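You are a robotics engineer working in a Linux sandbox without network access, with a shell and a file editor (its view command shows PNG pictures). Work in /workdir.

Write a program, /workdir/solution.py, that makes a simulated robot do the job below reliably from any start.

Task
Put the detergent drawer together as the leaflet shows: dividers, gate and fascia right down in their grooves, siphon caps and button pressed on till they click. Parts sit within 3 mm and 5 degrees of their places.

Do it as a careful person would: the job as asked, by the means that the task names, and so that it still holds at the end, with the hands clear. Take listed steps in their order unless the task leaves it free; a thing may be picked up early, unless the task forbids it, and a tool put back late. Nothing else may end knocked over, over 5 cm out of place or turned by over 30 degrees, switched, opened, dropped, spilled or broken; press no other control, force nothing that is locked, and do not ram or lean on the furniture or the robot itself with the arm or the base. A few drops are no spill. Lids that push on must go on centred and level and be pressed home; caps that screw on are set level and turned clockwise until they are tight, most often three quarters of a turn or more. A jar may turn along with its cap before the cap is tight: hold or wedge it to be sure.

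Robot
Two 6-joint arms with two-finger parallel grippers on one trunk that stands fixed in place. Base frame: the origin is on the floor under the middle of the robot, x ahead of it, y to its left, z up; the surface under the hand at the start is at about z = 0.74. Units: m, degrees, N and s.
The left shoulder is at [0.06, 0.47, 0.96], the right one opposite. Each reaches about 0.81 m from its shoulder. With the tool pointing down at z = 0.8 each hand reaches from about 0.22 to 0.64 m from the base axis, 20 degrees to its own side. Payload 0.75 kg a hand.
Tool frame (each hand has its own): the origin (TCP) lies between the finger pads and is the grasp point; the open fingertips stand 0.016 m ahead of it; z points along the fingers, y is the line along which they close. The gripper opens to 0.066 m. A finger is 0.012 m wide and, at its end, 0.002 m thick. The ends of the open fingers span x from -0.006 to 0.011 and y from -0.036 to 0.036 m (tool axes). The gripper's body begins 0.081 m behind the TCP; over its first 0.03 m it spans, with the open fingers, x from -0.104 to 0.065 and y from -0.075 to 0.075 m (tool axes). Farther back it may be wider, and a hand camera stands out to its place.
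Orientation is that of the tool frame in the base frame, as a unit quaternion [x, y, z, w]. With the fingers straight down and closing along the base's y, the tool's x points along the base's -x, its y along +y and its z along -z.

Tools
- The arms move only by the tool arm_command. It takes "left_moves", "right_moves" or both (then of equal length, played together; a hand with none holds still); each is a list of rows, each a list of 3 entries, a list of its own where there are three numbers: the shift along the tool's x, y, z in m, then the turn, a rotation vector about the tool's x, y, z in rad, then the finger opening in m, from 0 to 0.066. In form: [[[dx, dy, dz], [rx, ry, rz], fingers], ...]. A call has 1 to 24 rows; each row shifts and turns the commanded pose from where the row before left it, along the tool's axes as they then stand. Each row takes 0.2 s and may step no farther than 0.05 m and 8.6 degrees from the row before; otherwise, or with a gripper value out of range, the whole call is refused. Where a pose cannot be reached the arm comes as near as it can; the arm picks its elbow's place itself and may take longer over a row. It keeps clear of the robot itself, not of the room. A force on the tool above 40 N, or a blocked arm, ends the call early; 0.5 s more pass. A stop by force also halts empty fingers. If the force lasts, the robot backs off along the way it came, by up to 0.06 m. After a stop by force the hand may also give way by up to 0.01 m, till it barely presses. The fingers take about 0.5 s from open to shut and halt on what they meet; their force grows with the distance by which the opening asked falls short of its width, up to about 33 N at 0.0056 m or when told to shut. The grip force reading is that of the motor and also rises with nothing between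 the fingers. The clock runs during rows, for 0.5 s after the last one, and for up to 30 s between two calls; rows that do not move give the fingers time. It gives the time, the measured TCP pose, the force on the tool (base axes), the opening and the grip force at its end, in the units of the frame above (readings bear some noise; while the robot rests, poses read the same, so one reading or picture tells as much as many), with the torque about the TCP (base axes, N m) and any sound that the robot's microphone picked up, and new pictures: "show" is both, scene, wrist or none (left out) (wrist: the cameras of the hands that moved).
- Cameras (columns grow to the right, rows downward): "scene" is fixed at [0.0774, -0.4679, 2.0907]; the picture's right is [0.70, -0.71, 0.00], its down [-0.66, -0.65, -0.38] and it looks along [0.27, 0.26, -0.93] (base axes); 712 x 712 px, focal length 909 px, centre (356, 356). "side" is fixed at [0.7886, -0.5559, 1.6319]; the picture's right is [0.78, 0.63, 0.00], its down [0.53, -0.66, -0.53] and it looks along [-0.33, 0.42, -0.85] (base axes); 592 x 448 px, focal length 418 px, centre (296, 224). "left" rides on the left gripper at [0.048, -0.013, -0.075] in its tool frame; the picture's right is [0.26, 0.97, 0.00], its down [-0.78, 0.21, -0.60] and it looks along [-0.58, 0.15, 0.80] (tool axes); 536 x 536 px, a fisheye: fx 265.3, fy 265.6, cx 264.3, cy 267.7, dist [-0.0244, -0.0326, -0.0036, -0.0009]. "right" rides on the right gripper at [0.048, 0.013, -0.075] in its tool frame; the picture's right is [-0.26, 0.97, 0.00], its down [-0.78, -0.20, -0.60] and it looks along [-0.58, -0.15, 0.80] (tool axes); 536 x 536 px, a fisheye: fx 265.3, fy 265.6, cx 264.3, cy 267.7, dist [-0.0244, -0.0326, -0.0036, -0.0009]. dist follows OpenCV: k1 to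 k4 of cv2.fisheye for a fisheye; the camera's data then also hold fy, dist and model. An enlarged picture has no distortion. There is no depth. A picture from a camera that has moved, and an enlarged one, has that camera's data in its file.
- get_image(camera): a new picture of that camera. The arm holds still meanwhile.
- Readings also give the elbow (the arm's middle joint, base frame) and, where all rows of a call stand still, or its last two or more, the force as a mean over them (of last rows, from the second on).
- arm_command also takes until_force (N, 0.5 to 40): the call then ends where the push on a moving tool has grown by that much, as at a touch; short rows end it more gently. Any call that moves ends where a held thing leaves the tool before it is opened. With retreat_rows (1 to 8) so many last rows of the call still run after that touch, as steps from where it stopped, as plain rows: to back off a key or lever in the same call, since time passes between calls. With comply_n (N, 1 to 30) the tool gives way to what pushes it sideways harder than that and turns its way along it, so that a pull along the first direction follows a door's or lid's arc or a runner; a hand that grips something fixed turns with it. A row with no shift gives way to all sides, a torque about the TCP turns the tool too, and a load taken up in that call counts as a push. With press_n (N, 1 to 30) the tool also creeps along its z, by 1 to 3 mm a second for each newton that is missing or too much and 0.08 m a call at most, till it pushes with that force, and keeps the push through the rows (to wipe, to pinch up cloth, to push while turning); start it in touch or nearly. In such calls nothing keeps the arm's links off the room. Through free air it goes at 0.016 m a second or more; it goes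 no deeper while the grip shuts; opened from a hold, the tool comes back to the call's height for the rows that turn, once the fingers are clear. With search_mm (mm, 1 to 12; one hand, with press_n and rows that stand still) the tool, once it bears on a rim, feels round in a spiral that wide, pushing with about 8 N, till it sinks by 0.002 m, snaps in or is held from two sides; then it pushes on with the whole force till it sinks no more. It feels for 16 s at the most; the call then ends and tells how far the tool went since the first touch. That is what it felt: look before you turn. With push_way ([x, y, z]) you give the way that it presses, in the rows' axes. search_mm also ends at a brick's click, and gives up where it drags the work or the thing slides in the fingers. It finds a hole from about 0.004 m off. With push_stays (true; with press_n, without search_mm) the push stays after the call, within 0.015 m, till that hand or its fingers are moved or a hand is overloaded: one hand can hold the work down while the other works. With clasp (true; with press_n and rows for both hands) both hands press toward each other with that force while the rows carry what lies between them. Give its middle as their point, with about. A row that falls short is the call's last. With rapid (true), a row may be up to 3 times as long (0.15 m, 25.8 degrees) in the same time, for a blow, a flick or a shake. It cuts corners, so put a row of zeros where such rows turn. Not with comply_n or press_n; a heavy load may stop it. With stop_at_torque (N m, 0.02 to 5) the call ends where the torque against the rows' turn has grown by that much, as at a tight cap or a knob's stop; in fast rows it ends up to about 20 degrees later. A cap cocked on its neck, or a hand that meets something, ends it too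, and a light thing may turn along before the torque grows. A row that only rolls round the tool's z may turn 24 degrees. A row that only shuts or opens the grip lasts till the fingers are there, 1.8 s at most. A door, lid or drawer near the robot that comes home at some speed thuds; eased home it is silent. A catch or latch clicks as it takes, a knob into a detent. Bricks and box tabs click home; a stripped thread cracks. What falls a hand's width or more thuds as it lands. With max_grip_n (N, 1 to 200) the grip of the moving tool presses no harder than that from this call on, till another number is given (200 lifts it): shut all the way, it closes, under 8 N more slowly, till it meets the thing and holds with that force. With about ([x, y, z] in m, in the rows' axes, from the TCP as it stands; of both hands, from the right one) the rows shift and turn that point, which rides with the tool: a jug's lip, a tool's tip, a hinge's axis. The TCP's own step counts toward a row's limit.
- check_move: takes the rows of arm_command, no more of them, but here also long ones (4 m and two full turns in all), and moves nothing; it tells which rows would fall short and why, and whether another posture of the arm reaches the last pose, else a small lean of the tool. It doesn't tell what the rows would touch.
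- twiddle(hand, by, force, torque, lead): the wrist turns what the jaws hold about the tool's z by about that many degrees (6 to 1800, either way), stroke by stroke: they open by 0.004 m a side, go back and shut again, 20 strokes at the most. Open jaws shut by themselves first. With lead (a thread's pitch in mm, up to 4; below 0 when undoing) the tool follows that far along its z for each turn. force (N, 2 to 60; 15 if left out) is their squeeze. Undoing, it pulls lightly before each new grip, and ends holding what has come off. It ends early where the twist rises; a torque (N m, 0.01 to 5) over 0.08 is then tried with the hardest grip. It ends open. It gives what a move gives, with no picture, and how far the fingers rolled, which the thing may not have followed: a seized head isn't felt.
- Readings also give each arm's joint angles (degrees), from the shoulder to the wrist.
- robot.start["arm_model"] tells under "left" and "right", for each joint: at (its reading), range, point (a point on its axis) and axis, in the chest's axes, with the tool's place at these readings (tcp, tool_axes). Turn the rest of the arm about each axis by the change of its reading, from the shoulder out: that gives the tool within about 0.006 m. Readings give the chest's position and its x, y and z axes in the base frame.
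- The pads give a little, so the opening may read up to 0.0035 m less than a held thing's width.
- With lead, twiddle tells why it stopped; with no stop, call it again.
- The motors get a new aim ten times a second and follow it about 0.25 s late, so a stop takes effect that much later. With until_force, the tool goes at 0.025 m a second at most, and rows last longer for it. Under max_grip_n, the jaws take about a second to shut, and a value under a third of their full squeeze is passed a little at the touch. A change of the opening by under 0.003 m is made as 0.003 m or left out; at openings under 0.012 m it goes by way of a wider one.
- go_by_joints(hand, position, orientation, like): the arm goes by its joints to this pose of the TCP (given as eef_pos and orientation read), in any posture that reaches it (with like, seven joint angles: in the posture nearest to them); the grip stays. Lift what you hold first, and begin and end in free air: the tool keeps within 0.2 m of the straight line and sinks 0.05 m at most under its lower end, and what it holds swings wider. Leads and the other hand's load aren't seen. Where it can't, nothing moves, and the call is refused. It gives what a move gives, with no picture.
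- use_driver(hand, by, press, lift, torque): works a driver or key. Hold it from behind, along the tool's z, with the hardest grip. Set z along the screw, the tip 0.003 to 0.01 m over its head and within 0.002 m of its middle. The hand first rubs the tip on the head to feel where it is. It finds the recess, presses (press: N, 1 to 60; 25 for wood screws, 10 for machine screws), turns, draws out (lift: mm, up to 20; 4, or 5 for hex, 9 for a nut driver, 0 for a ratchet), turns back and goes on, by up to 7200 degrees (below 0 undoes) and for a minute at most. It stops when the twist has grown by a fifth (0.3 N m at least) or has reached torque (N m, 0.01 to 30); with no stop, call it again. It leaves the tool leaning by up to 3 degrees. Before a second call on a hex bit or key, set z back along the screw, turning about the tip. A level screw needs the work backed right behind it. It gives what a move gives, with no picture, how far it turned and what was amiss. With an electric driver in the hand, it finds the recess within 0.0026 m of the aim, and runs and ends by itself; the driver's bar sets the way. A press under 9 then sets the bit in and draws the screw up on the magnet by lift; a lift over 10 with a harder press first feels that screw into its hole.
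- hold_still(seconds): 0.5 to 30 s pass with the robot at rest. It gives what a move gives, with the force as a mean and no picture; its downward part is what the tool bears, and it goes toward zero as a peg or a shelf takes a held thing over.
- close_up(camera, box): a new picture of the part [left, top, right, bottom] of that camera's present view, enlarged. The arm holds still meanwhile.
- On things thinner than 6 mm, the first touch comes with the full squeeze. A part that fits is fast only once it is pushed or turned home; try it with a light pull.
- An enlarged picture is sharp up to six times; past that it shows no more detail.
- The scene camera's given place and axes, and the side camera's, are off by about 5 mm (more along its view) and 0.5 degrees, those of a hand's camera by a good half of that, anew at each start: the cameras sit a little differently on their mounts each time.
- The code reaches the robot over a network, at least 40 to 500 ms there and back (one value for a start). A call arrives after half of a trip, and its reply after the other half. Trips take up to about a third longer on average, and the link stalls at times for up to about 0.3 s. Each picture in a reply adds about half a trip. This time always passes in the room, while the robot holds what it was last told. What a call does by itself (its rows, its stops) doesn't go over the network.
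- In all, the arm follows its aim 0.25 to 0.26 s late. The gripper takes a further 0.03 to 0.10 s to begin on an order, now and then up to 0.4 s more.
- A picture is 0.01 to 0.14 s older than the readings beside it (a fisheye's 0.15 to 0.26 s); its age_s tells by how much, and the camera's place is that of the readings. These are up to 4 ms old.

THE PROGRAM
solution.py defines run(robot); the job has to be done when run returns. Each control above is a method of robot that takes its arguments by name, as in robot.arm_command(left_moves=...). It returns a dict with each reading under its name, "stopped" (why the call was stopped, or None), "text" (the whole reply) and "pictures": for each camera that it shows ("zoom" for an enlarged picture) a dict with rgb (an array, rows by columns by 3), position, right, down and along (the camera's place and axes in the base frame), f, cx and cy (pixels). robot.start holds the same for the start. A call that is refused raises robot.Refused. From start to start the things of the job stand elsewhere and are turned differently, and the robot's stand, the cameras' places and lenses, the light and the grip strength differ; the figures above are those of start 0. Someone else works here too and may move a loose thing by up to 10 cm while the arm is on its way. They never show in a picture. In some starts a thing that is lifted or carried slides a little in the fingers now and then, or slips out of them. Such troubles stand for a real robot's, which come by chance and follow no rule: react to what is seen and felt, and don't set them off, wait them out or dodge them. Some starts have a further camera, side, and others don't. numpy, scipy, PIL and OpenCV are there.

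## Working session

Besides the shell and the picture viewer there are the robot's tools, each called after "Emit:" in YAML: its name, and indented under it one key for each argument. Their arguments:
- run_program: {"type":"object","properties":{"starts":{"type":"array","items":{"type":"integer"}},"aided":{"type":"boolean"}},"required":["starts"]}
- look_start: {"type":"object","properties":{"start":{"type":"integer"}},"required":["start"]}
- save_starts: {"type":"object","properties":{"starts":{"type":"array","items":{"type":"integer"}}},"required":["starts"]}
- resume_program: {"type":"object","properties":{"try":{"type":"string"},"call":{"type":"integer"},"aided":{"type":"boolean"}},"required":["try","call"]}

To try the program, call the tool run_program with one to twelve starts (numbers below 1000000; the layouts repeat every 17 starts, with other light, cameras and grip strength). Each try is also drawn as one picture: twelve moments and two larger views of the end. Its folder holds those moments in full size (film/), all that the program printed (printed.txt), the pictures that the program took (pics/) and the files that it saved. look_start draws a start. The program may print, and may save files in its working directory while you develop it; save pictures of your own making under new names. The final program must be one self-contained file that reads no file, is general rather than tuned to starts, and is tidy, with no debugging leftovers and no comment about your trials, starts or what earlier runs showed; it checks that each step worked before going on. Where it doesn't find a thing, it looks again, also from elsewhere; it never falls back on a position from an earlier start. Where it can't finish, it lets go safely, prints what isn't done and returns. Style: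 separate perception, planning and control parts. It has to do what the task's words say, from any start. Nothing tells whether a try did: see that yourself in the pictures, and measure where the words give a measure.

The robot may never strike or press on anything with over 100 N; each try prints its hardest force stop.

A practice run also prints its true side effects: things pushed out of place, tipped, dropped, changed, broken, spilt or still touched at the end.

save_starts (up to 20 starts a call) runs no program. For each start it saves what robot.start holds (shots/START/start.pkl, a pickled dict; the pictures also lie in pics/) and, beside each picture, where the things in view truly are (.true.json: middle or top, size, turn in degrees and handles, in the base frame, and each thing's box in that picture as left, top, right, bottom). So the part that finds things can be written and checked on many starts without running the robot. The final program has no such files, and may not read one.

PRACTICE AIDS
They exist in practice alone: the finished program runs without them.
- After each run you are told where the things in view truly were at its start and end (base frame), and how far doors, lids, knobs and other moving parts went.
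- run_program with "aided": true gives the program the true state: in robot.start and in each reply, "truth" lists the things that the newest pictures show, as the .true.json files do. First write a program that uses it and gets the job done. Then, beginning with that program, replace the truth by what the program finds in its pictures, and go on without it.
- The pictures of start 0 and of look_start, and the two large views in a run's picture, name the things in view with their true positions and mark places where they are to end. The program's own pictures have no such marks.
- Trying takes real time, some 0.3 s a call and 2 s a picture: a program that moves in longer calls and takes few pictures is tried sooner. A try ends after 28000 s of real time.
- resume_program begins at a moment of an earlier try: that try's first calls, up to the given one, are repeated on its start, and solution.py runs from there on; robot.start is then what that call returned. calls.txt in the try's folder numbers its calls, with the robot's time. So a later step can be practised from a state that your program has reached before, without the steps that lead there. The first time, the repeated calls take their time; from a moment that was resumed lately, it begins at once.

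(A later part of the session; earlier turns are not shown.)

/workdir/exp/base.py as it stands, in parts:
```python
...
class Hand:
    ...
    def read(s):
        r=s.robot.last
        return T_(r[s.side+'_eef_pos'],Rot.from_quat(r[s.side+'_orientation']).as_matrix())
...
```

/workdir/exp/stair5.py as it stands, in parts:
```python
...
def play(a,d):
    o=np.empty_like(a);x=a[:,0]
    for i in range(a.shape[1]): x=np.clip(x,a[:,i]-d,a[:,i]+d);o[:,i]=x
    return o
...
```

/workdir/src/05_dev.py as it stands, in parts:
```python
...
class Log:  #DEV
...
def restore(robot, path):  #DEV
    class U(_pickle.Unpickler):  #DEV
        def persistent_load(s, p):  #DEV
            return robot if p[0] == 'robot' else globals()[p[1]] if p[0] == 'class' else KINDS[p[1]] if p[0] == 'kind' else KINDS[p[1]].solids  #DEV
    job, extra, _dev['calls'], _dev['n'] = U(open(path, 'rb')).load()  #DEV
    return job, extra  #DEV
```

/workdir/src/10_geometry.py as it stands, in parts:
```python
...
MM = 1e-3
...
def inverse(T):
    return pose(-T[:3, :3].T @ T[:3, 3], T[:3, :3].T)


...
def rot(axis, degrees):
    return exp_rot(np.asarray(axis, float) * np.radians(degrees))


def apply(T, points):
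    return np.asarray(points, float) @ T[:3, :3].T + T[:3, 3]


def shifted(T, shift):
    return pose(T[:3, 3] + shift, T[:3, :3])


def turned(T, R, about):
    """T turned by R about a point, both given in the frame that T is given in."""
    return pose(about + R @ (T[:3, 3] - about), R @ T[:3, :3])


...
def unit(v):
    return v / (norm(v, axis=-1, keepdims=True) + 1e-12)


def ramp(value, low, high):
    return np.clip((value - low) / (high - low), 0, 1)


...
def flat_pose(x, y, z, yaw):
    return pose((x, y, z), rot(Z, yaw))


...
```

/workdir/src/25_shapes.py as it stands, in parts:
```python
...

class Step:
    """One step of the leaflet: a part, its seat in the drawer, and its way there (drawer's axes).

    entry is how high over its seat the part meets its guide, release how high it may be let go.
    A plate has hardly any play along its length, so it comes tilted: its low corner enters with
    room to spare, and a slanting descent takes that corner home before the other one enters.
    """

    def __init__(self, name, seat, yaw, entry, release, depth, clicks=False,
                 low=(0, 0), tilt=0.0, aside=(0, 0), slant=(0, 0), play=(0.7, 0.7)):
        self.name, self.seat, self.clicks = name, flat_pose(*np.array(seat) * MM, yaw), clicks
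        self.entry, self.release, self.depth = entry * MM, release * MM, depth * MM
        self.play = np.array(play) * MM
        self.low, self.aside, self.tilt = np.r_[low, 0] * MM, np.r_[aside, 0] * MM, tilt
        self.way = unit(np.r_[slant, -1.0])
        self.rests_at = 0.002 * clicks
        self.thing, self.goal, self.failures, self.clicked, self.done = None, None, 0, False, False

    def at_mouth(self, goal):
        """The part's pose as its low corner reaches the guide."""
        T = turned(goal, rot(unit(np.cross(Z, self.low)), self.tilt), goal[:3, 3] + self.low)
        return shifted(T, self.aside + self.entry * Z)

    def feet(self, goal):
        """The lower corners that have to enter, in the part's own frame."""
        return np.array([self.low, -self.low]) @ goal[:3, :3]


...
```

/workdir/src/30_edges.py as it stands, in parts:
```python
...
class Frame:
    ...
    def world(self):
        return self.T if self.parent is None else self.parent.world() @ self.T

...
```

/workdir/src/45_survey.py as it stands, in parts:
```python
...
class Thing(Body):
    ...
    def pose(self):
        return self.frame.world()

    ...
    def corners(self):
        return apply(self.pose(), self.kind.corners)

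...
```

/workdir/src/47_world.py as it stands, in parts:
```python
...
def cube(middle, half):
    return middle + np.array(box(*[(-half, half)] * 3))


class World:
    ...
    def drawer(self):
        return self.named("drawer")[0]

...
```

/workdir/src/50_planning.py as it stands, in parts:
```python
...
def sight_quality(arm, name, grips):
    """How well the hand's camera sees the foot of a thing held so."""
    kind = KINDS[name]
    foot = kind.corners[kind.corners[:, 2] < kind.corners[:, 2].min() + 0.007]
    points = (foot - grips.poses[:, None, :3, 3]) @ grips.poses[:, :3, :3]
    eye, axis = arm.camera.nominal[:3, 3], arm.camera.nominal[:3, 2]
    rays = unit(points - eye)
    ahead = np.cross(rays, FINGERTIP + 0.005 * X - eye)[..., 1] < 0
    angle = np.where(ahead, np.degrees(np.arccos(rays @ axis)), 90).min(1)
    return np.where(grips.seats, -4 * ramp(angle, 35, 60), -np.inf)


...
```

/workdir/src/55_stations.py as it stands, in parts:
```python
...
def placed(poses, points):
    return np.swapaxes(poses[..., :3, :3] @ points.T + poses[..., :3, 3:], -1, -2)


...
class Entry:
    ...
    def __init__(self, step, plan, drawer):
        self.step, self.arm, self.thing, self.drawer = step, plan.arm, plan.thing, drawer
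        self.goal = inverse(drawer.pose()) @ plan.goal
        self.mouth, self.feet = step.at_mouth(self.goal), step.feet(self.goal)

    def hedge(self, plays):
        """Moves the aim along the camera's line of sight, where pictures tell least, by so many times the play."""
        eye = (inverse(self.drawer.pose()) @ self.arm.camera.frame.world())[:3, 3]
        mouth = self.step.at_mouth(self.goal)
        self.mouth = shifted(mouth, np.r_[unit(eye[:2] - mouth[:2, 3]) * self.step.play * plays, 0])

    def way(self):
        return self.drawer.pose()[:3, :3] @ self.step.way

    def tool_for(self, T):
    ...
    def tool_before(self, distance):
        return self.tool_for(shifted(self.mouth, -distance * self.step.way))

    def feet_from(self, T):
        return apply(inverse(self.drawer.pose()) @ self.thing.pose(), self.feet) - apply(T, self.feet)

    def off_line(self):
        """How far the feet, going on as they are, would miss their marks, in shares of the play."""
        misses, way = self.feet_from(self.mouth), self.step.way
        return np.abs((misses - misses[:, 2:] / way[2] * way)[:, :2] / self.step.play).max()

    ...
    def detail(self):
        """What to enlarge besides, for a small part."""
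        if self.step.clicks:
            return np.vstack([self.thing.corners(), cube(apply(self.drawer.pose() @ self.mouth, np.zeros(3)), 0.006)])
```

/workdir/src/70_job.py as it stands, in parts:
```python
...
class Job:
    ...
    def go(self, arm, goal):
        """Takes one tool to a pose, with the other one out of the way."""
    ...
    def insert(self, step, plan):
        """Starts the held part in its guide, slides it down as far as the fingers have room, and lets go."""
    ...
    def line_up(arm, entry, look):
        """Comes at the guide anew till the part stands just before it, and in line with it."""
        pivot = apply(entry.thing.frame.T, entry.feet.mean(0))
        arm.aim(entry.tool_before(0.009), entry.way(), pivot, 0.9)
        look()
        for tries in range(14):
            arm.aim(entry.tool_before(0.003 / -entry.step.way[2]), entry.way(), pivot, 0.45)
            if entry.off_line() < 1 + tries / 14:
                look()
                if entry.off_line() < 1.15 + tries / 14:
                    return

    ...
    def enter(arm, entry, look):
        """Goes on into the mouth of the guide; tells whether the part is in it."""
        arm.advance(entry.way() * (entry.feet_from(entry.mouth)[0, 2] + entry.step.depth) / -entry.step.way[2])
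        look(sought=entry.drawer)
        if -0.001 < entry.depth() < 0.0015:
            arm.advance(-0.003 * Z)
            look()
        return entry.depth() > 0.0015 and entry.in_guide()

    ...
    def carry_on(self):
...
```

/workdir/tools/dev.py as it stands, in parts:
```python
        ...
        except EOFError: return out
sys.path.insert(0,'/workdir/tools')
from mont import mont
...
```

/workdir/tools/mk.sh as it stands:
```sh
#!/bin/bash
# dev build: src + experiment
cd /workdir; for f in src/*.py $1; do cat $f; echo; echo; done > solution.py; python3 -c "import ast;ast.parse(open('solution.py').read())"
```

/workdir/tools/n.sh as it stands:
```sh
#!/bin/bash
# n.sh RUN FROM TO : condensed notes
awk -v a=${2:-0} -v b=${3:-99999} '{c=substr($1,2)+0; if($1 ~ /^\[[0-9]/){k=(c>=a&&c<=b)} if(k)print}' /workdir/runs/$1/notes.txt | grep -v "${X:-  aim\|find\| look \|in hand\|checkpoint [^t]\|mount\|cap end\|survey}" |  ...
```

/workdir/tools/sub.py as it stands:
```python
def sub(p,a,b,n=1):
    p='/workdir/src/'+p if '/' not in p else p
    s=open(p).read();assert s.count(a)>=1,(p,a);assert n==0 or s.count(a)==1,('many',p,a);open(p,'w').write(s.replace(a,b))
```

```bash
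cd /workdir; cat src/00_head.py src/10_geometry.py src/20_kinematics.py src/45_survey.py
```

```text
"""Puts the detergent drawer together as its leaflet shows."""

import itertools

import cv2
import numpy as np
from numpy.linalg import norm
from scipy import ndimage, stats
from scipy.spatial import ConvexHull
from scipy.spatial.transform import Rotation
# ======================================================================================
# Geometry
# ======================================================================================

MM = 1e-3
MM_DEG = np.repeat([MM, np.radians(1)], 3)
X, Y, Z = np.eye(3)


def pose(position=(0, 0, 0), rotation=np.eye(3)):
    T = np.eye(4)
    T[:3, :3], T[:3, 3] = rotation, position
    return T


def inverse(T):
    return pose(-T[:3, :3].T @ T[:3, 3], T[:3, :3].T)


def exp_rot(vector):
    return cv2.Rodrigues(np.asarray(vector, float))[0]


def log_rot(R):
    return Rotation.from_matrix(R).as_rotvec()


def rot(axis, degrees):
    return exp_rot(np.asarray(axis, float) * np.radians(degrees))


def apply(T, points):
    return np.asarray(points, float) @ T[:3, :3].T + T[:3, 3]


def shifted(T, shift):
    return pose(T[:3, 3] + shift, T[:3, :3])


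def turned(T, R, about):
    """T turned by R about a point, both given in the frame that T is given in."""
    return pose(about + R @ (T[:3, 3] - about), R @ T[:3, :3])


def nudged(T, step):
    """T moved by a shift and a rotation vector along its own axes."""
    return T @ pose(step[:3], exp_rot(step[3:]))


def difference(A, B):
    """The step that nudges A onto B."""
    D = inverse(A) @ B
    return np.r_[D[:3, 3], log_rot(D[:3, :3])]


def gap(A, B):
    """Distance (m) and angle (degrees) between two poses."""
    step = difference(A, B)
    return norm(step[:3]), np.degrees(norm(step[3:]))


def between(A, B, share):
    return nudged(A, share * difference(A, B))


def unit(v):
    return v / (norm(v, axis=-1, keepdims=True) + 1e-12)


def ramp(value, low, high):
    return np.clip((value - low) / (high - low), 0, 1)


def wrap(degrees):
    return (degrees + 180.0) % 360.0 - 180.0


def heading(v):
    return np.degrees(np.arctan2(v[1], v[0]))


def flat_pose(x, y, z, yaw):
    return pose((x, y, z), rot(Z, yaw))


class Solid:
    """A convex piece of a shape, given by its corners in millimetres."""

    def __init__(self, corners, tone):
        self.corners = np.asarray(corners, float) * MM
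        self.tone = tone
        hull = ConvexHull(self.corners / MM)
        planes, face_of = [], []
        for equation in hull.equations:
            same = [i for i, p in enumerate(planes) if np.abs(p - equation).max() < 1e-5]
            face_of.append(same[0] if same else len(planes))
            if not same:
                planes.append(equation)
        self.normals = np.array(planes)[:, :3]
        self.offsets = -np.array(planes)[:, 3] * MM
        edges = {}
        for a, (simplex, neighbours) in enumerate(zip(hull.simplices, hull.neighbors)):
            for k, b in enumerate(neighbours):
                if face_of[a] < face_of[b]:
                    edges[tuple(sorted(np.delete(simplex, k)))] = (face_of[a], face_of[b])
        self.edges = np.array(list(edges))
        self.edge_faces = np.array(list(edges.values()))
        self.centre = (self.corners.min(0) + self.corners.max(0)) / 2
        self.radius = norm(self.corners - self.centre, axis=1).max()

    def cast(self, origin, rays):
        """Distance along each ray to this solid (inf for a miss) and the face that is hit."""
        slopes = rays @ self.normals.T
        room = self.offsets - self.normals @ origin
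        slopes[np.abs(slopes) < 1e-12] = 1e-12
        t = room / slopes
        entering = np.where(slopes < 0, t, -np.inf)
        face = entering.argmax(1)
        near = entering[np.arange(len(rays)), face]
        far = np.where(slopes > 0, t, np.inf).min(1)
        return np.where((near < far) & (near > 0), near, np.inf), face

    def distance(self, points):
        """A lower bound of the distance from each point, negative inside."""
        return (points @ self.normals.T - self.offsets).max(1)


def box(xs, ys, zs):
    return [(x, y, z) for x in xs for y in ys for z in zs]


def lathe(profile, x=0.0, y=0.0, sides=24):
    """Corners of a body of revolution about z from (radius, z) pairs."""
    angles = np.linspace(0, 2 * np.pi, sides, endpoint=False)
    return [(x + r * np.cos(a), y + r * np.sin(a), z) for r, z in profile for a in angles]
# ======================================================================================
# The arm's joints
# ======================================================================================

class Kinematics:
    """One arm: turn, shoulder, elbow, forearm roll, wrist and tool roll, in radians."""

    def __init__(self, model, chest):
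        points = np.array(model["point"]) + chest
        self.shoulder = points[1]
        upper = points[3] - points[1]
        self.upper, self.fore = norm(upper), norm(points[5] - points[3])
        self.hand = norm(np.array(model["tcp"]) + chest - points[5])
        outward = np.cross(model["axis"][1], Z)
        self.bend = np.arctan2(upper @ outward, upper[2]) - np.radians(model["at"][1])
        self.limits = np.radians(np.delete(model["range"], 2, axis=0))
        sense = np.sign(model["axis"][0][2])
        self.sense = np.array([sense, 1, 1, sense, 1, sense])

    def from_reading(self, angles):
        return np.radians(np.delete(angles, 2)) * self.sense

    def links(self, q):
        """The tool's pose, and a point and the direction of each joint's axis."""
        base = exp_rot(Z * q[0])
        elbow = self.shoulder + self.upper * (base @ exp_rot(Y * (q[1] + self.bend)))[:, 2]
        forearm = base @ exp_rot(Y * (q[1] + q[2]))
        wrist = elbow + self.fore * forearm[:, 2]
        rolled = forearm @ exp_rot(Z * q[3])
        R = rolled @ exp_rot(Y * q[4]) @ exp_rot(Z * q[5])
        points = np.array([self.shoulder, self.shoulder, elbow, wrist, wrist, wrist])
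        axes = np.array([Z, base[:, 1], base[:, 1], forearm[:, 2], rolled[:, 1], R[:, 2]])
        return pose(wrist + self.hand * R[:, 2], R), points, axes

    def forward(self, q):
        return self.links(q)[0]

    def jacobian(self, q):
        """Nudge of the tool for a turn of each joint."""
        T, points, axes = self.links(q)
        return np.c_[np.cross(axes, T[:3, 3] - points) @ T[:3, :3], axes @ T[:3, :3]].T

    def solve(self, T):
        """Joint angles for poses (..., 4, 4); out of reach the arm is stretched toward them."""
        R = T[..., :3, :3]
        wrist = T[..., :3, 3] - self.hand * R[..., 2] - self.shoulder
        turn = np.arctan2(wrist[..., 1], wrist[..., 0])
        reach = np.minimum(norm(wrist, axis=-1), self.upper + self.fore - 0.002)
        slant = np.arctan2(np.hypot(wrist[..., 0], wrist[..., 1]), wrist[..., 2])
        spare = (self.upper ** 2 - self.fore ** 2) / reach
        upper = slant - np.arccos(np.clip((reach + spare) / (2 * self.upper), -1, 1))
        fore = slant + np.arccos(np.clip((reach - spare) / (2 * self.fore), -1, 1))
        c, s, cf, sf = np.cos(turn), np.sin(turn), np.cos(fore), np.sin(fore)
        forearm = np.stack([np.stack([c * cf, s * cf, -sf], -1), np.stack([-s, c, 0 * c], -1),
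                            np.stack([c * sf, s * sf, cf], -1)], -2)
        W = forearm @ R
        return np.stack([turn, upper - self.bend, fore - upper + self.bend,
                         np.arctan2(W[..., 1, 2], W[..., 0, 2]), np.arccos(np.clip(W[..., 2, 2], -1, 1)),
                         np.arctan2(W[..., 2, 1], -W[..., 2, 0])], -1)

    def slack(self, q):
        """Degrees to the nearest joint limit, stretched elbow or straight wrist."""
        room = np.minimum(q - self.limits[:, 0], self.limits[:, 1] - q)
        elbow = (q[..., 2] - self.bend - np.radians(10)) / 2
        wrist = q[..., 4] - np.radians(14)
        return np.degrees(np.minimum(np.minimum(room.min(-1), elbow), wrist))
# ======================================================================================
# Perception: finding the things on the table
# ======================================================================================

class Thing(Body):
    """One of the things of the job, and where it is believed to be."""

    def __init__(self, name, T):
        self.name, self.kind = name, KINDS[name]
        super().__init__(self.kind.solids, Frame(T))
        self.seated, self.held, self.may_seat, self.certainty, self.score = False, False, True, 0.0, 0.0

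    def pose(self):
        return self.frame.world()

    def middle(self):
        return apply(self.pose(), self.kind.centre)

    def corners(self):
        return apply(self.pose(), self.kind.corners)

    def attach(self, parent, T):
        self.frame.parent, self.frame.T = parent, T.copy()

    def loosen(self, shift, tilt, lift, turn):
        """Lets fits move it about its middle: mm sideways, degrees of tilt, mm up, degrees round z."""
        self.loosen_about(pose(self.middle()), (shift, shift, lift, tilt, tilt, turn))

    def loosen_about(self, pivot, spread):
        """Lets fits move it, by so many mm and degrees, along and about the axes of a pose."""
        self.frame.expect(np.ones(6))
        R, arm = pivot[:3, :3].T @ self.pose()[:3, :3], apply(inverse(self.pose()), pivot[:3, 3])
        at_pivot = np.block([[R, R @ np.cross(np.eye(3), arm).T], [np.zeros((3, 3)), R]])
        self.frame.information = at_pivot.T @ np.diag((np.array(spread) * MM_DEG) ** -2.0) @ at_pivot

    def lies(self):
        return self.frame.parent is None and abs(self.pose()[2, 2]) < 0.8

    def square_up(self):
        """A round thing that lies is rolled, in the mind only, till its y is level."""
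        if self.kind.turns > 4 and self.lies():
            self.frame.T = self.frame.T @ pose(rotation=rot(Z, heading(self.pose()[2, :2])))


def ground(boards, points):
    """Height of the table, or of a board on it, under each point."""
    height = np.full(len(points), TABLE)
    for board in boards:
        local = apply(inverse(board.pose()), points)
        height[(np.abs(local[:, :2]) < board.solids[0].corners.max(0)[:2]).all(1)] = TABLE + BOARD
    return height


def come_to_rest(kind, T, boards, bias=0.0):
    """T set down on the table and the boards; it tips if its middle, moved by a bias, is over a board's edge."""
    points, middle = apply(T, kind.skin), apply(T, kind.centre) + bias
    floor = ground(boards, points)
    if floor.min() < floor.max():
        sunk = np.c_[points[:, :2] - middle[:2], floor - points[:, 2]]
        planes = ConvexHull(sunk, qhull_options="QJ").equations
        planes = planes[planes[:, 2] > 0.8]
        if len(planes):
            normal = planes[np.argmin(-planes[:, 3] / planes[:, 2]), :3]
            T = turned(T, exp_rot(np.cross(Z, normal)), middle)
            points = apply(T, kind.skin)
    return shifted(T, Z * (ground(boards, points) - points[:, 2]).max())


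class Chart:
    """A view laid flat on the table, with a map of where it shows each tone."""

    LOW, HIGH, CELL = np.array([0.1, -0.75]), np.array([0.95, 0.65]), 0.001
    WOOD = np.array([1, 0.83, 0.64])

    def __init__(self, view):
        self.eye = view.frame.world()[:3, 3]
        x, y = np.meshgrid(*(np.arange(a, b, self.CELL) for a, b in zip(self.LOW, self.HIGH)))
        points = np.stack([x, y, np.full_like(x, TABLE + BOARD)], -1)
        pixels = view.project(points)
        self.seen = view.contains(pixels) & (apply(inverse(view.frame.world()), points)[..., 2] > 0.02)
        r, g, b = np.moveaxis(self._balanced(view.sample(pixels) + 6, self.seen & (x > 0.3)), -1, 0)
        warm = self.seen & (b < 0.8 * r) & (g < 0.95 * r) & (b > 0.4 * r)
        wood = self.WOOD[2]
        blue, green = ramp(b / r, 1.2, 1.45), ramp(g / np.maximum(r, b), 1.06, 1.2)
        pale = ramp(b / r / wood, 1.1, 1.25) * (1 - blue) * (1 - green)
        table = self._table(warm & (pale < 0.5), x, y)
        light = np.log(g / np.median(g[table]))
        self.light = light.astype(np.float32)
        maps = {"blue": blue, "green": green, "orange": ramp(r / g, 1.35, 1.65) * ramp(r / b * wood, 1.7, 2.1),
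                "white": pale * ramp(light, -0.6, 0.1), "grey": pale * (1 - ramp(light, 0.5, 0.8)),
                "yellow": ramp(g / b * wood, 1.4, 1.7) * ramp(g / r, 0.7, 0.75)}
        self.maps = {tone: (values * (table if tone in ("white", "grey") else self.seen)).astype(np.float32)
                     for tone, values in maps.items()}

    def _balanced(self, colours, region):
        """Takes out the camera's colour cast, by the table's colour."""
        shares = colours[region][::20] / colours[region][::20, :1]
        shares = shares[(shares[:, 1] < 1) & (shares[:, 2] < 0.93 * shares[:, 1])]
        return colours * (np.clip(self.WOOD / np.median(shares, 0), 0.78, 1.25) if len(shares) else 1)

    def _table(self, wooden, x, y):
        """The cells of the table top; notes the line x = edge[0] + edge[1] * y of its near edge."""
        wooden = cv2.morphologyEx(wooden.astype(np.uint8), cv2.MORPH_OPEN, np.ones((15, 15), np.uint8))
        outlines = cv2.findContours(wooden, cv2.RETR_EXTERNAL, cv2.CHAIN_APPROX_SIMPLE)[0]
        self.edge = np.array([self.LOW[0], 0.0])
        if not outlines:
            return self.seen
        outline = max(outlines, key=cv2.contourArea)
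        table = cv2.drawContours(np.zeros(wooden.shape, np.uint8), [outline], 0, 1, -1)
        rows = np.flatnonzero(table.any(1))[::10]
        line = stats.siegelslopes(x[rows, table[rows].argmax(1)], y[rows, 0])
        if abs(line.slope) < 0.1:
            self.edge = np.array([line.intercept, line.slope])
        cv2.fillConvexPoly(table, cv2.convexHull(outline), 1)
        return (table > 0) & self.seen & (x > self.edge[0] + self.edge[1] * y + 0.004)

    def cells(self, points):
        """Where points show on the chart, as column and row."""
        share = (TABLE + BOARD - self.eye[2]) / np.minimum(points[:, 2:] - self.eye[2], -0.02)
        return (self.eye[:2] + share * (points[:, :2] - self.eye[:2]) - self.LOW) / self.CELL

    def point(self, cell, height):
        flat = np.r_[self.LOW + np.asarray(cell) * self.CELL, TABLE + BOARD]
        return self.eye + (flat - self.eye) * (height - self.eye[2]) / (flat[2] - self.eye[2])

    def strike_out(self, body, margin=4, tones=None):
        corners = apply(body.frame.world(), np.concatenate([solid.corners for solid in body.solids]))
        hull = cv2.convexHull(np.round(self.cells(corners)).astype(np.int32))
        for values in map(self.maps.get, tones or self.maps):
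            cv2.fillConvexPoly(values, hull, 0.0)
            cv2.polylines(values, [hull], True, 0.0, 2 * margin)

    def blobs(self, tone, least, count=4):
        """The cells of the largest patches of a tone."""
        mask = cv2.morphologyEx((self.maps[tone] > 0.5).astype(np.uint8), cv2.MORPH_CLOSE, np.ones((5, 5), np.uint8))
        _, labels, sizes, _ = cv2.connectedComponentsWithStats(mask)
        order = 1 + np.argsort(-sizes[1:, cv2.CC_STAT_AREA])[:count]
        return [np.argwhere(labels == k)[:, ::-1] for k in order if sizes[k, cv2.CC_STAT_AREA] >= least]

    def cloth(self):
        """A body that surely holds the yellow cloth, if there is one."""
        for cells in self.blobs("yellow", 8000, 1):
            outline = cv2.approxPolyDP(cv2.convexHull(cells.astype(np.int32)), 4, True)[:, 0]
            rim = [self.point(cell, TABLE + 0.015) for cell in outline]
            middle = np.mean(rim, 0)
            corners = [p + Z * h for p in rim for h in (-0.015, 0.02)] + [(p + middle) / 2 + Z * 0.07 for p in rim]
            return Body([Solid(np.array(corners) / MM, "other")], Frame(np.eye(4)))

    def board_guesses(self, kind, count):
        """Flat poses at which the board's outline runs along a step up in brightness."""
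        step = 3
        light = cv2.resize(self.light, None, fx=1 / step, fy=1 / step, interpolation=cv2.INTER_AREA)
        side = int(norm(light.shape))
        a, b = np.round(kind.corners.max(0)[:2] / self.CELL / step).astype(int)
        found = []
        for yaw in np.arange(0, 180, 1.5):
            warp = cv2.getRotationMatrix2D((light.shape[1] / 2, light.shape[0] / 2), yaw, 1)
            warp[:, 2] += (side - np.array(light.shape[::-1])) / 2
            upright = cv2.warpAffine(light, warp, (side, side))
            quality = 0
            for axis, half, length in ((1, a, (1, 2 * b)), (0, b, (2 * a, 1))):
                rise = np.roll(upright, -1, axis) - np.roll(upright, 1, axis)
                for sense in (1, -1):
                    quality = quality + np.roll(cv2.blur(np.clip(sense * rise / 0.25, -0.3, 1), length), sense * half, axis)
            for _ in range(2):
                _, best, _, at = cv2.minMaxLoc(quality)
                cv2.circle(quality, at, int(a), 0.0, -1)
                cell = cv2.invertAffineTransform(warp) @ np.r_[at, 1] * step + (step - 1) / 2
                found.append((best / 4, flat_pose(*self.point(cell, TABLE + BOARD)[:2], TABLE, yaw)))
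        return self._distinct(kind, sorted(found, key=lambda guess: -guess[0]), count)

    def leaflet_guesses(self):
        """Poses that put the leaflet's foot on a side of the largest white patch."""
        found = []
        for cells in self.blobs("white", 20000, 1):
            hull = cv2.approxPolyDP(cv2.convexHull(cells.astype(np.int32)), 6, True)[:, 0]
            hull = np.array([self.point(cell, TABLE) for cell in hull])
            for a, b in zip(hull, np.roll(hull, -1, 0)):
                inward = unit(np.cross(Z, b - a))
                inward *= np.sign(inward @ (hull.mean(0) - a))
                if norm(b - a) > 0.15 and inward[0] > 0.5:
                    for foot in (a + 0.21 * unit(b - a), b - 0.21 * unit(b - a)):
                        found.append(pose(foot + 0.096 * inward, np.c_[np.cross(inward, Z), inward, Z]))
        return found

    def guesses(self, kind, boards, count):
        """Resting poses whose outline best matches the map of the thing's tone."""
        step = 1 if kind.radius < 0.05 else 2
        values = cv2.resize(self.maps[kind.tone], None, fx=1 / step, fy=1 / step, interpolation=cv2.INTER_AREA)
        half = int(1.25 * kind.radius / self.CELL / step) + 6
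        values = cv2.copyMakeBorder(values, 2 * half, 2 * half, 2 * half, 2 * half, cv2.BORDER_CONSTANT)
        found = []
        for cells in self.blobs(kind.tone, 1500 * kind.radius):
            low, high = cells.min(0) // step, cells.max(0) // step + 1
            window = values[low[1] + half:high[1] + 3 * half, low[0] + half:high[0] + 3 * half]
            spot = self.point(cells.mean(0), TABLE + BOARD)
            floor = ground(boards, spot[None])[0]
            for rest in kind.rests:
                span = 360 / (kind.turns if rest[2, 2] > 0.5 else 1)
                for yaw in np.arange(0, span, min(0.25 / kind.radius, 10)):
                    T = kind.resting(rot(Z, yaw) @ rest, *spot[:2], floor)
                    middle = apply(T, kind.centre)
                    template = self._template(kind, T, self.cells(middle[None])[0], step, half)
                    _, best, _, at = cv2.minMaxLoc(cv2.matchTemplate(window, template, cv2.TM_CCORR))
                    there = self.point((low + at) * step + (step - 1) / 2, middle[2])
                    found.append((best, shifted(T, there - middle)))
        return self._distinct(kind, sorted(found, key=lambda guess: -guess[0]), count)

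    def _template(self, kind, T, centre, step, half):
        """Rewards the tone within the thing's outline, most on its top, and none of it around."""
        whole, top = np.zeros((2, 2 * half + 1, 2 * half + 1), np.uint8)
        summit = apply(T, kind.corners)[:, 2].max()
        for solid in kind.solids:
            corners = apply(T, solid.corners)
            for mask, points in ((whole, corners), (top, corners[corners[:, 2] > summit - 0.013])):
                if len(points):
                    cells = (self.cells(points) - centre) / step + half
                    cv2.fillConvexPoly(mask, cv2.convexHull(np.round(cells * 8).astype(np.int32)), 1, shift=3)
        around = cv2.dilate(whole, np.ones((7, 7), np.uint8)) - whole
        return sum(weight * mask / max(mask.sum(), 1)
                   for weight, mask in ((0.5, whole), (0.5, top), (-1.0, around))).astype(np.float32)

    @staticmethod
    def _distinct(kind, ranked, count):
        kept = []
        for quality, T in ranked:
            if len(kept) == count or quality < max(0.12, 0.6 * ranked[0][0]):
                break
            if all(gap(T, other)[1] > 25 or gap(T, other)[0] > 0.6 * kind.radius for other in kept):
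                kept.append(T)
        return kept


def best_fit(views, thing, guesses, others, reach=0.006, riders=()):
    """Tries the thing at each guess and leaves it at the best; tells that one's score."""
    best, bodies = (-np.inf, 0.0, thing.frame.T), [thing, *riders]
    for T in guesses:
        thing.frame.T = T
        if thing.name in FURNITURE:
            thing.loosen(15, 0.05, 0.05, 5)
        else:
            thing.loosen(8, 3, 1, 8)
        outcome = fit(views, bodies, [thing.frame], others, reach)
        merit = sum(map(outcome.merit, bodies))
        if merit > best[0] + 0.5:
            best = (merit, outcome.score(thing), thing.frame.T)
    thing.frame.T = best[2]
    return best[1]


def rivals(thing, boards):
    """Poses of a loose part that look much like its present one: level or tipped, end for end, rolled over."""
    T, middle = thing.pose(), thing.middle()
    poses = [T] if thing.certainty > 0.01 else [T, turned(T, rot(Z, 180), middle)]
    if thing.name == "button":
        poses += [turned(P, rot(P[:3, 2], 90), middle) for P in poses]
    found = []
    for P, bias in itertools.product(poses, 0.3 * thing.kind.radius * np.array([0 * X, X, -X, Y, -Y])):
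        P = come_to_rest(thing.kind, turned(P, level(P), middle), boards, bias)
        found += [P] * all(gap(P @ twin, other)[1] > 8 for other in found for twin in thing.kind.twins)
    return found


def evenness(view, T, height):
    """The darkest of a cap's end face as a share of its brightest; None if the view hides it."""
    scale = view.f / norm(apply(T, Z * height * MM) - view.frame.world()[:3, 3])
    shifts = np.array(box(*[np.linspace(-1.5, 1.5, 13)] * 2, (0,)))[:, None, :2] * MM * scale
    face = np.array(lathe([(radius, height) for radius in (1.5, 3, 4, 4.6, 5.2, 5.8)])) * MM
    pixels = view.project(apply(T, face)) + shifts
    colours = view.sample(pixels)
    green = (tone_match(np.full(len(colours), TONE["green"]), colours[:, -24:]).mean(1) > 0.75) & view.contains(pixels).all(1)
    dark, bright = np.percentile(colours[..., 1] + 1, (8, 92), axis=1)
    return (dark / bright)[green].max() if green.sum() > 20 else None


def tell_ends(view, cap, outcome):
    """Weighs which end of a lying cap is the open one, if the view shows the face of either."""
    T, eye = cap.pose(), view.frame.world()[:3, 3]
    for height, outward in ((0, -1), (40, 1)):
        sight = eye - apply(T, Z * height * MM)
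        facing = outward * unit(sight) @ T[:3, 2]
        weight = ramp(facing, 0.3, 0.5) * ramp(facing * view.f / norm(sight) * MM, 0, 2) ** 2
        outlined = outcome.score(cap, lambda edges: edges.outline * (np.abs(edges.points[:, 2] - height * MM) < 0.002)
                                 * (norm(edges.points[:, :2], axis=1) > 0.006))
        ratio = evenness(view, T, height) if weight > 0.5 * cap.certainty and outlined > 0.3 else None
        if ratio is not None:
            cap.certainty += outward * (2 * ramp(ratio, 0.58, 0.82) - 1) * weight
            note("cap end", height, round(ratio, 2), round(facing, 2), round(outlined, 2), round(weight, 2), round(cap.certainty, 2))  #DEV
    if cap.certainty < 0:
        cap.frame.T, cap.certainty = turned(T, rot(T[:3, 1], 180), cap.middle()), -cap.certainty
        cap.square_up()


def find(name, view, chart, known):
    """The thing of that name which the view shows beside the known ones, or None."""
    kind, boards = KINDS[name], [t for t in known if t.kind.tone == "wood"]
    if name == "leaflet":
        guesses = chart.leaflet_guesses()
    elif kind.tone == "wood":
        guesses = chart.board_guesses(kind, 3)
    elif name == "drawer":
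        guesses = [shifted(T, Z * (TABLE - T[2, 3])) for T in chart.guesses(kind, boards, 4)]
    else:
        guesses = [come_to_rest(kind, T, boards) for T in chart.guesses(kind, boards, 4)]
    if name in ("short divider", "gate"):
        guesses += [board.pose() @ flat_pose(x * MM, y * MM, BOARD, 90) for board in boards
                    if board.name == "divider board" for x, y in RAILS]
    guesses = [T for T in guesses if all(norm(apply(T, kind.centre) - t.middle()) > 0.3 * kind.radius
                                         for t in known if t.kind.tone != "wood" or kind.tone == "wood")]
    if not guesses:
        return None
    thing = Thing(name, guesses[0])
    best_fit([view], thing, guesses, known, 0.012 if name in FURNITURE else 0.005)
    T, middle = thing.pose(), thing.middle()
    turns = (0, 90, 180, 270) if kind.tone == "wood" else (0,) if name == "leaflet" else (0, 180)
    twins = [turned(T, rot(Z, turn), middle) for turn in turns]
    if name not in FURNITURE:
        twins = [T] + rivals(thing, boards)
    thing.score = best_fit([view], thing, twins, known, 0.012 if kind.tone == "wood" else 0.004)
    note("find", name, round(thing.score, 2))  #DEV
    return thing if thing.score > (0.1 if name == "leaflet" else 0.27) else None


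def find_all(names, view, chart, known):
    """Adds what it finds to the known things; of rivals for a place the clearer one gets it."""
    for _, group in itertools.groupby(names, lambda name: KINDS[name].tone):
        wanted = list(group)
        while wanted:
            found = [find(name, view, chart, known) for name in dict.fromkeys(wanted)]
            wanted = [name for name in wanted if any(thing and thing.name == name for thing in found)]
            fresh = []
            for thing in sorted(filter(None, found), key=lambda thing: -thing.score):
                if all(norm(thing.middle() - t.middle()) > thing.kind.radius + t.kind.radius for t in fresh):
                    fresh.append(thing)
                    wanted.remove(thing.name)
                    if thing.kind.tone != "wood":
                        chart.strike_out(thing, 15 if thing.name == "leaflet" else 4)
            known += fresh


def level(T):
    """The smallest turn that makes one of T's axes upright."""
    axis = T[:3, np.argmax(np.abs(T[2, :3]))]
    across = np.cross(axis * np.sign(axis[2]), Z)
    return exp_rot(unit(across) * np.arcsin(min(norm(across), 1.0)))
```

```bash
cd /workdir; cat > /tmp/e.py <<'E'
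import sys; sys.path.insert(0,'/workdir/tools')
from sub import sub
s=open('/workdir/src/25_shapes.py').read()
i=s.index('class Step:')
s=s[:i]+'''class Approach:
    """How a part comes at its guide (drawer's axes).

    A plate has hardly any play, so it comes tilted: its low corner enters with room to spare,
    and a slanting descent by depth takes that corner home before the other one enters. With a
    twist, the part's lower edge shears along the drawer's rim and squares the two up.
    """

    def __init__(self, depth, low=(0, 0), tilt=0.0, twist=0.0, aside=(0, 0), slant=(0, 0), play=(0.7, 0.7)):
        self.depth, self.play, self.tilt, self.twist = depth * MM, np.array(play) * MM, tilt, twist
        self.low, self.aside, self.way = np.r_[low, 0] * MM, np.r_[aside, 0] * MM, unit(np.r_[slant, -1.0])

    def start(self, T):
        """The part's pose as its low corner reaches the guide; T is that of a straight descent."""
        R = rot(Z, self.twist) @ rot(unit(np.cross(Z, self.low)), self.tilt)
        return shifted(turned(T, R, T[:3, 3] + self.low), self.aside)


class Step:
    """One step of the leaflet: a part, its seat in the drawer, and the approaches to choose from.

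    entry is how high over its seat the part meets its guide, release how high it may be let go.
    """

    def __init__(self, name, seat, yaw, entry, release, approaches, clicks=False):
        self.name, self.seat, self.clicks = name, flat_pose(*np.array(seat) * MM, yaw), clicks
        self.entry, self.release, self.rests_at, self.approaches = entry * MM, release * MM, 0.002 * clicks, approaches
        self.thing, self.goal, self.failures, self.clicked, self.done = None, None, 0, False, False


def leaflet_steps():
    def across(name, x, side):
        return Step(name, (x, 28.25 * side, 4), 90, 44, 30, [
            Approach(7.5, (0, -26.5 * side), 5, aside=(0, 2.5 * side), slant=(0, -0.8 * side), play=(0.6, 1.1))])

    return [Step("long divider", (0, 0, 4), 0, 44, 30, [
                Approach(9.5, (111.5, 0), 1.6, aside=(-2.3, 0), slant=(0.65, 0), play=(1.2, 0.75))]),
            across("short divider", -36, 1), across("short divider", 38, 1), across("gate", -10, -1),
            Step("cap", (1, 28, 6), 0, 28, 19, [Approach(6)], clicks=True),
            Step("cap", (75, 28, 6), 0, 28, 19, [Approach(6)], clicks=True),
            Step("cover", (38, 28.25, 42), 0, 6, 2, [Approach(4, (60, 0), play=(1.0, 1.1))]),
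            Step("button", (99, -28, 32), 0, 12, 5, [Approach(5)], clicks=True),
            Step("fascia", (-115.25, 0, 0), 0, 48, 30, [
                Approach(13, (0, 63 * end), 4, 0.8 * end, (-2.9, 3.2 * end), (0.5, -0.62 * end), (0.8, 0.8))
                for end in (-1, 1)])]
'''
open('/workdir/src/25_shapes.py','w').write(s)
sub('55_stations.py','''        self.mouth, self.feet = step.at_mouth(self.goal), step.feet(self.goal)

    def hedge(self, plays):
        """Moves the aim along the camera's line of sight, where pictures tell least, by so many times the play."""
        eye = (inverse(self.drawer.pose()) @ self.arm.camera.frame.world())[:3, 3]
        mouth = self.step.at_mouth(self.goal)
        self.mouth = shifted(mouth, np.r_[unit(eye[:2] - mouth[:2, 3]) * self.step.play * plays, 0])

    def way(self):
        return self.drawer.pose()[:3, :3] @ self.step.way
''','''        self.sight = (self.goal @ inverse(self.thing.frame.T) @ self.arm.camera.frame.T)[:3, 3] - self.goal[:3, 3]
        self.approach = max(step.approaches, key=lambda approach: approach.low @ self.sight)
        self.feet = np.array([self.approach.low, -self.approach.low]) @ self.goal[:3, :3]
        self.hedge(0)

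    def hedge(self, plays):
        """Moves the aim along the camera's line of sight, where pictures tell least, by so many times the play."""
        shift = np.r_[unit(self.sight[:2]) * self.approach.play * plays, self.step.entry]
        self.mouth = self.approach.start(shifted(self.goal, shift))

    def way(self):
        return self.drawer.pose()[:3, :3] @ self.approach.way
''')
sub('55_stations.py','shifted(self.mouth, -distance * self.step.way)','shifted(self.mouth, -distance * self.approach.way)')
sub('55_stations.py','self.feet_from(self.mouth), self.step.way','self.feet_from(self.mouth), self.approach.way')
sub('55_stations.py','/ self.step.play).max()','/ self.approach.play).max()')
sub('55_stations.py','''        """What to enlarge besides, for a small part."""
        if self.step.clicks:
            return np.vstack([self.thing.corners(), cube(apply(self.drawer.pose() @ self.mouth, np.zeros(3)), 0.006)])''','''        """What to enlarge besides: a small part, or the end of the fascia that enters first."""
        foot = apply(self.drawer.pose() @ self.mouth, self.feet[0])
        if self.step.clicks:
            return np.vstack([self.thing.corners(), cube(foot, 0.006)])
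        if self.step.name == "fascia":
            return cube(foot + 0.02 * Z, 0.025)''')
sub('70_job.py','0.003 / -entry.step.way[2]','0.003 / -entry.approach.way[2]')
sub('70_job.py','+ entry.step.depth) / -entry.step.way[2])','+ entry.approach.depth) / -entry.approach.way[2])')
sub('50_planning.py','''    return np.where(grips.seats, -4 * ramp(angle, 35, 60), -np.inf)''','''    hidden = (name == "fascia") * (placed(grips.poses, eye[None])[:, 0, 0] < -0.006)
    return np.where(grips.seats, -4 * ramp(angle, 35, 60) - 2 * hidden, -np.inf)''')
sub('50_planning.py','"""How well the hand\'s camera sees the foot of a thing held so."""','"""How well the hand\'s camera sees the foot of a thing held so; the fascia hides its channels from the front."""')
E
python3 /tmp/e.py
cat > exp/rf.py <<'E'
def run(robot):
    import glob
    key=tuple(np.round(robot.start['arm_model']['left']['tcp'],4)) if 'arm_model' in robot.start else None
E
cat > tools/rs.sh <<'E'
#!/bin/bash
# rs.sh RUN CALL : build a solution that resumes from a checkpoint
cat > /workdir/exp/r.py <<F
def run(robot):
    robot=Log(robot);J,ex=restore(robot,'/workdir/runs/$1/state$(printf %03d $2).pkl')
    for a,b in zip(J.steps,leaflet_steps()):
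        for k,v in vars(b).items():
            if k not in vars(a) or k=='approaches': setattr(a,k,v)
    ${3:-pass}
    J.carry_on()
F
/workdir/tools/mk.sh exp/r.py
E
rm exp/rf.py; tools/rs.sh 031_start0 387; echo ok
```

```text
ok
```

Emit:
resume_program:
  try: "runs/031_start0"
  call: 387

```text
start 0: the program ran to its end; ended at 928 s after 45 calls; force stops 0; side effects: none; picture: runs/032_start0/film.png
truly, at the start (base frame, m): detergent drawer middle [0.49, -0.169, 0.764], turned 8.0 degrees; long divider middle [0.589, -0.429, 0.771], turned -89.0 degrees; short divider middle [0.52, 0.149, 0.771], turned -93.0 degrees; short divider middle [0.517, 0.084, 0.771], turned -93.0 degrees; liquid gate middle [0.408, 0.121, 0.776], turned -93.0 degrees; softener cover middle [0.509, -0.43, 0.759], turned -89.0 degrees; drawer fascia middle [0.473, 0.219, 0.784], turned -93.0 degrees; siphon cap middle [0.454, -0.34, 0.757], turned 35.0 degrees; siphon cap middle [0.428, -0.386, 0.757], turned -33.0 degrees; release button middle [0.367, -0.494, 0.748], turned -157.0 degrees; divider board middle [0.47, 0.156, 0.75], turned -93.0 degrees; siphon board middle [0.504, -0.43, 0.751], turned -89.0 degrees; drawer leaflet middle [0.742, -0.03, 0.873], turned -88.0 degrees
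truly, at the end (base frame, m): detergent drawer middle [0.438, -0.108, 0.764], turned -84.0 degrees; long divider middle [0.438, -0.108, 0.766], turned -84.0 degrees; short divider middle [0.462, -0.068, 0.766], turned 96.0 degrees; short divider middle [0.47, -0.142, 0.766], turned 96.0 degrees; liquid gate middle [0.409, -0.101, 0.771], turned 96.0 degrees; softener cover middle [0.47, -0.142, 0.792], turned -84.0 degrees; drawer fascia middle [0.425, 0.01, 0.775], turned -84.0 degrees; siphon cap middle [0.474, -0.179, 0.766], turned -69.0 degrees; siphon cap middle [0.466, -0.106, 0.766], turned 174.0 degrees; release button middle [0.421, -0.209, 0.785], turned -84.0 degrees
The drawer is put together.
```

```bash
cd /workdir; X="  aim\|find\|in hand\|checkpoint [^t]" tools/n.sh 032_start0; tools/rs.sh 031_start8 504
```

```text
[387 842s] next fascia -3.7 -3.8 best -1.7
[391 856s] look 112 [-0.63 -1.65 -1.46 0.07 -0.08 -0.06] divid:0.75 fasci:0.63
[391 856s] take fascia left -2.87 lean 28.0 [-6. -2.08 71.19] 0.012 0.013
[395 865s] look 113 [-0.32 -0.37 -0.68 -0.16 -0.03 0.01] divid:0.83 fasci:0.54
[397 868s] look 114 [ 0.08 -0.11 -0.12 -0.07 0.01 -0.01] divid:0.85 fasci:0.51
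[399 872s] gripped [ 0.19 -0.21 -0.28] 0.011
[402 875s] look 115 [-0.24 0.67 -0.27 0.04 -0.02 0.05] divid:0.72 fasci:0.46
[405 881s] look 116 [ 1.06 -0.7 0.04 -0.15 -0.17 -0.06] drawe:0.74 divid:0.82 cover:0.73 gate:0.67 long :0.64 fasci:0.36 short:0.15
[405 881s] rel [-16.97 -24.4 25.72 -14.48 -24.68 33.77] 7.1
[408 886s] look 117 [ 0.2 -0.3 0.41 0.06 0.06 -0.03] drawe:0.71 divid:0.80 cover:0.64 gate:0.54 long :0.64 fasci:0.34 short:0.18
[408 886s] rel [-6.41 -9.6 5.78 -4.55 -9.86 13.54] 4.2
[412 893s] look 118 [ 0.27 0.01 0.06 -0.06 -0.11 -0.03] drawe:0.70 divid:0.81 cover:0.66 gate:0.63 long :0.61 fasci:0.33 short:0.20
[412 893s] rel [-3.71 -5.1 2.53 -2.2 -5.43 11.5 ] 0.6
[415 898s] look 119 [-0.1 -0.06 0.07 -0.09 -0.01 -0.06] drawe:0.60 divid:0.81 cover:0.55 long :0.67 fasci:0.33 short:0.13
[415 898s] rel [ 0.41 0.28 -13.42 0.19 -0.02 -4.62] 6.7
[415 898s] down 0.000
[418 905s] look 120 [ 0.26 -0.04 -0.15 0.05 0.05 -0.05] drawe:0.43 divid:0.82 cover:0.36 long :0.77 fasci:0.50
[418 905s] rel [ 0.07 -0.5 -46.54 0.47 -0.51 -47.43] 39.8
[421 911s] look 121 [ 0.08 0.1 -0.24 -0.11 -0.03 -0. ] drawe:0.57 divid:0.80 cover:0.65 long :0.57 fasci:0.62 short:0.17
[421 911s] off seat fascia 0.62 [-0.23 -0.22 1.08] 1.415
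[432 921s] survey [('drawer', (0.6)), ('cover', (0.65)), ('gate', (0.57)), ('cap', 0.0), ('cap', 0.0), ('button', 0.0), ('long divider', (0.57)), ('fascia', (0.62)), ('sh
```

Emit:
resume_program:
  try: "runs/031_start8"
  call: 504

```text
start 8: the program ran to its end; ended at 1627 s after 297 calls; force stops 0; side effects: none; picture: runs/033_start8/film.png
truly, at the start (base frame, m): detergent drawer middle [0.449, -0.004, 0.764], turned -99.0 degrees; long divider middle [0.477, -0.29, 0.771], turned -88.0 degrees; short divider middle [0.42, 0.249, 0.771], turned -89.0 degrees; short divider middle [0.421, 0.184, 0.771], turned -89.0 degrees; liquid gate middle [0.31, 0.215, 0.776], turned -89.0 degrees; softener cover middle [0.393, -0.221, 0.759], turned 90.0 degrees; drawer fascia middle [0.369, 0.316, 0.784], turned -89.0 degrees; siphon cap middle [0.295, -0.18, 0.757], turned -47.0 degrees; siphon cap middle [0.296, -0.282, 0.757], turned 143.0 degrees; release button middle [0.404, -0.403, 0.757], turned -68.0 degrees; divider board middle [0.37, 0.254, 0.75], turned -89.0 degrees; drawer leaflet middle [0.679, 0.007, 0.873], turned -92.0 degrees; yellow t-shirt middle [0.625, 0.514, 0.775], its own corners (two of the hem, then the upper outer ends) [[0.63, 0.594, 0.742], [0.648, 0.518, 0.741], [0.527, 0.497, 0.741], [0.698, 0.574, 0.743]], the middle of its top edge [0.572, 0.422, 0.742], 17% lying open; siphon board middle [0.392, -0.293, 0.751], turned -88.0 degrees
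truly, at the end (base frame, m): detergent drawer middle [0.326, 0.003, 0.764], turned -89.0 degrees; long divider middle [0.325, 0.003, 0.766], turned -89.0 degrees; short divider middle [0.353, 0.04, 0.766], turned 91.0 degrees; short divider middle [0.354, -0.034, 0.766], turned -89.0 degrees; liquid gate middle [0.297, 0.013, 0.771], turned -89.0 degrees; softener cover middle [0.354, -0.034, 0.792], turned -89.0 degrees; drawer fascia middle [0.323, 0.121, 0.775], turned -89.0 degrees; siphon cap middle [0.354, 0.003, 0.766], turned -61.0 degrees; siphon cap middle [0.355, -0.071, 0.766], turned 7.0 degrees; release button middle [0.3, -0.096, 0.785], turned -89.0 degrees
the fascia is not right down
the fascia is not right down
the fascia is not right down
the fascia is not right down
the fascia is not right down
Not done: fascia
```

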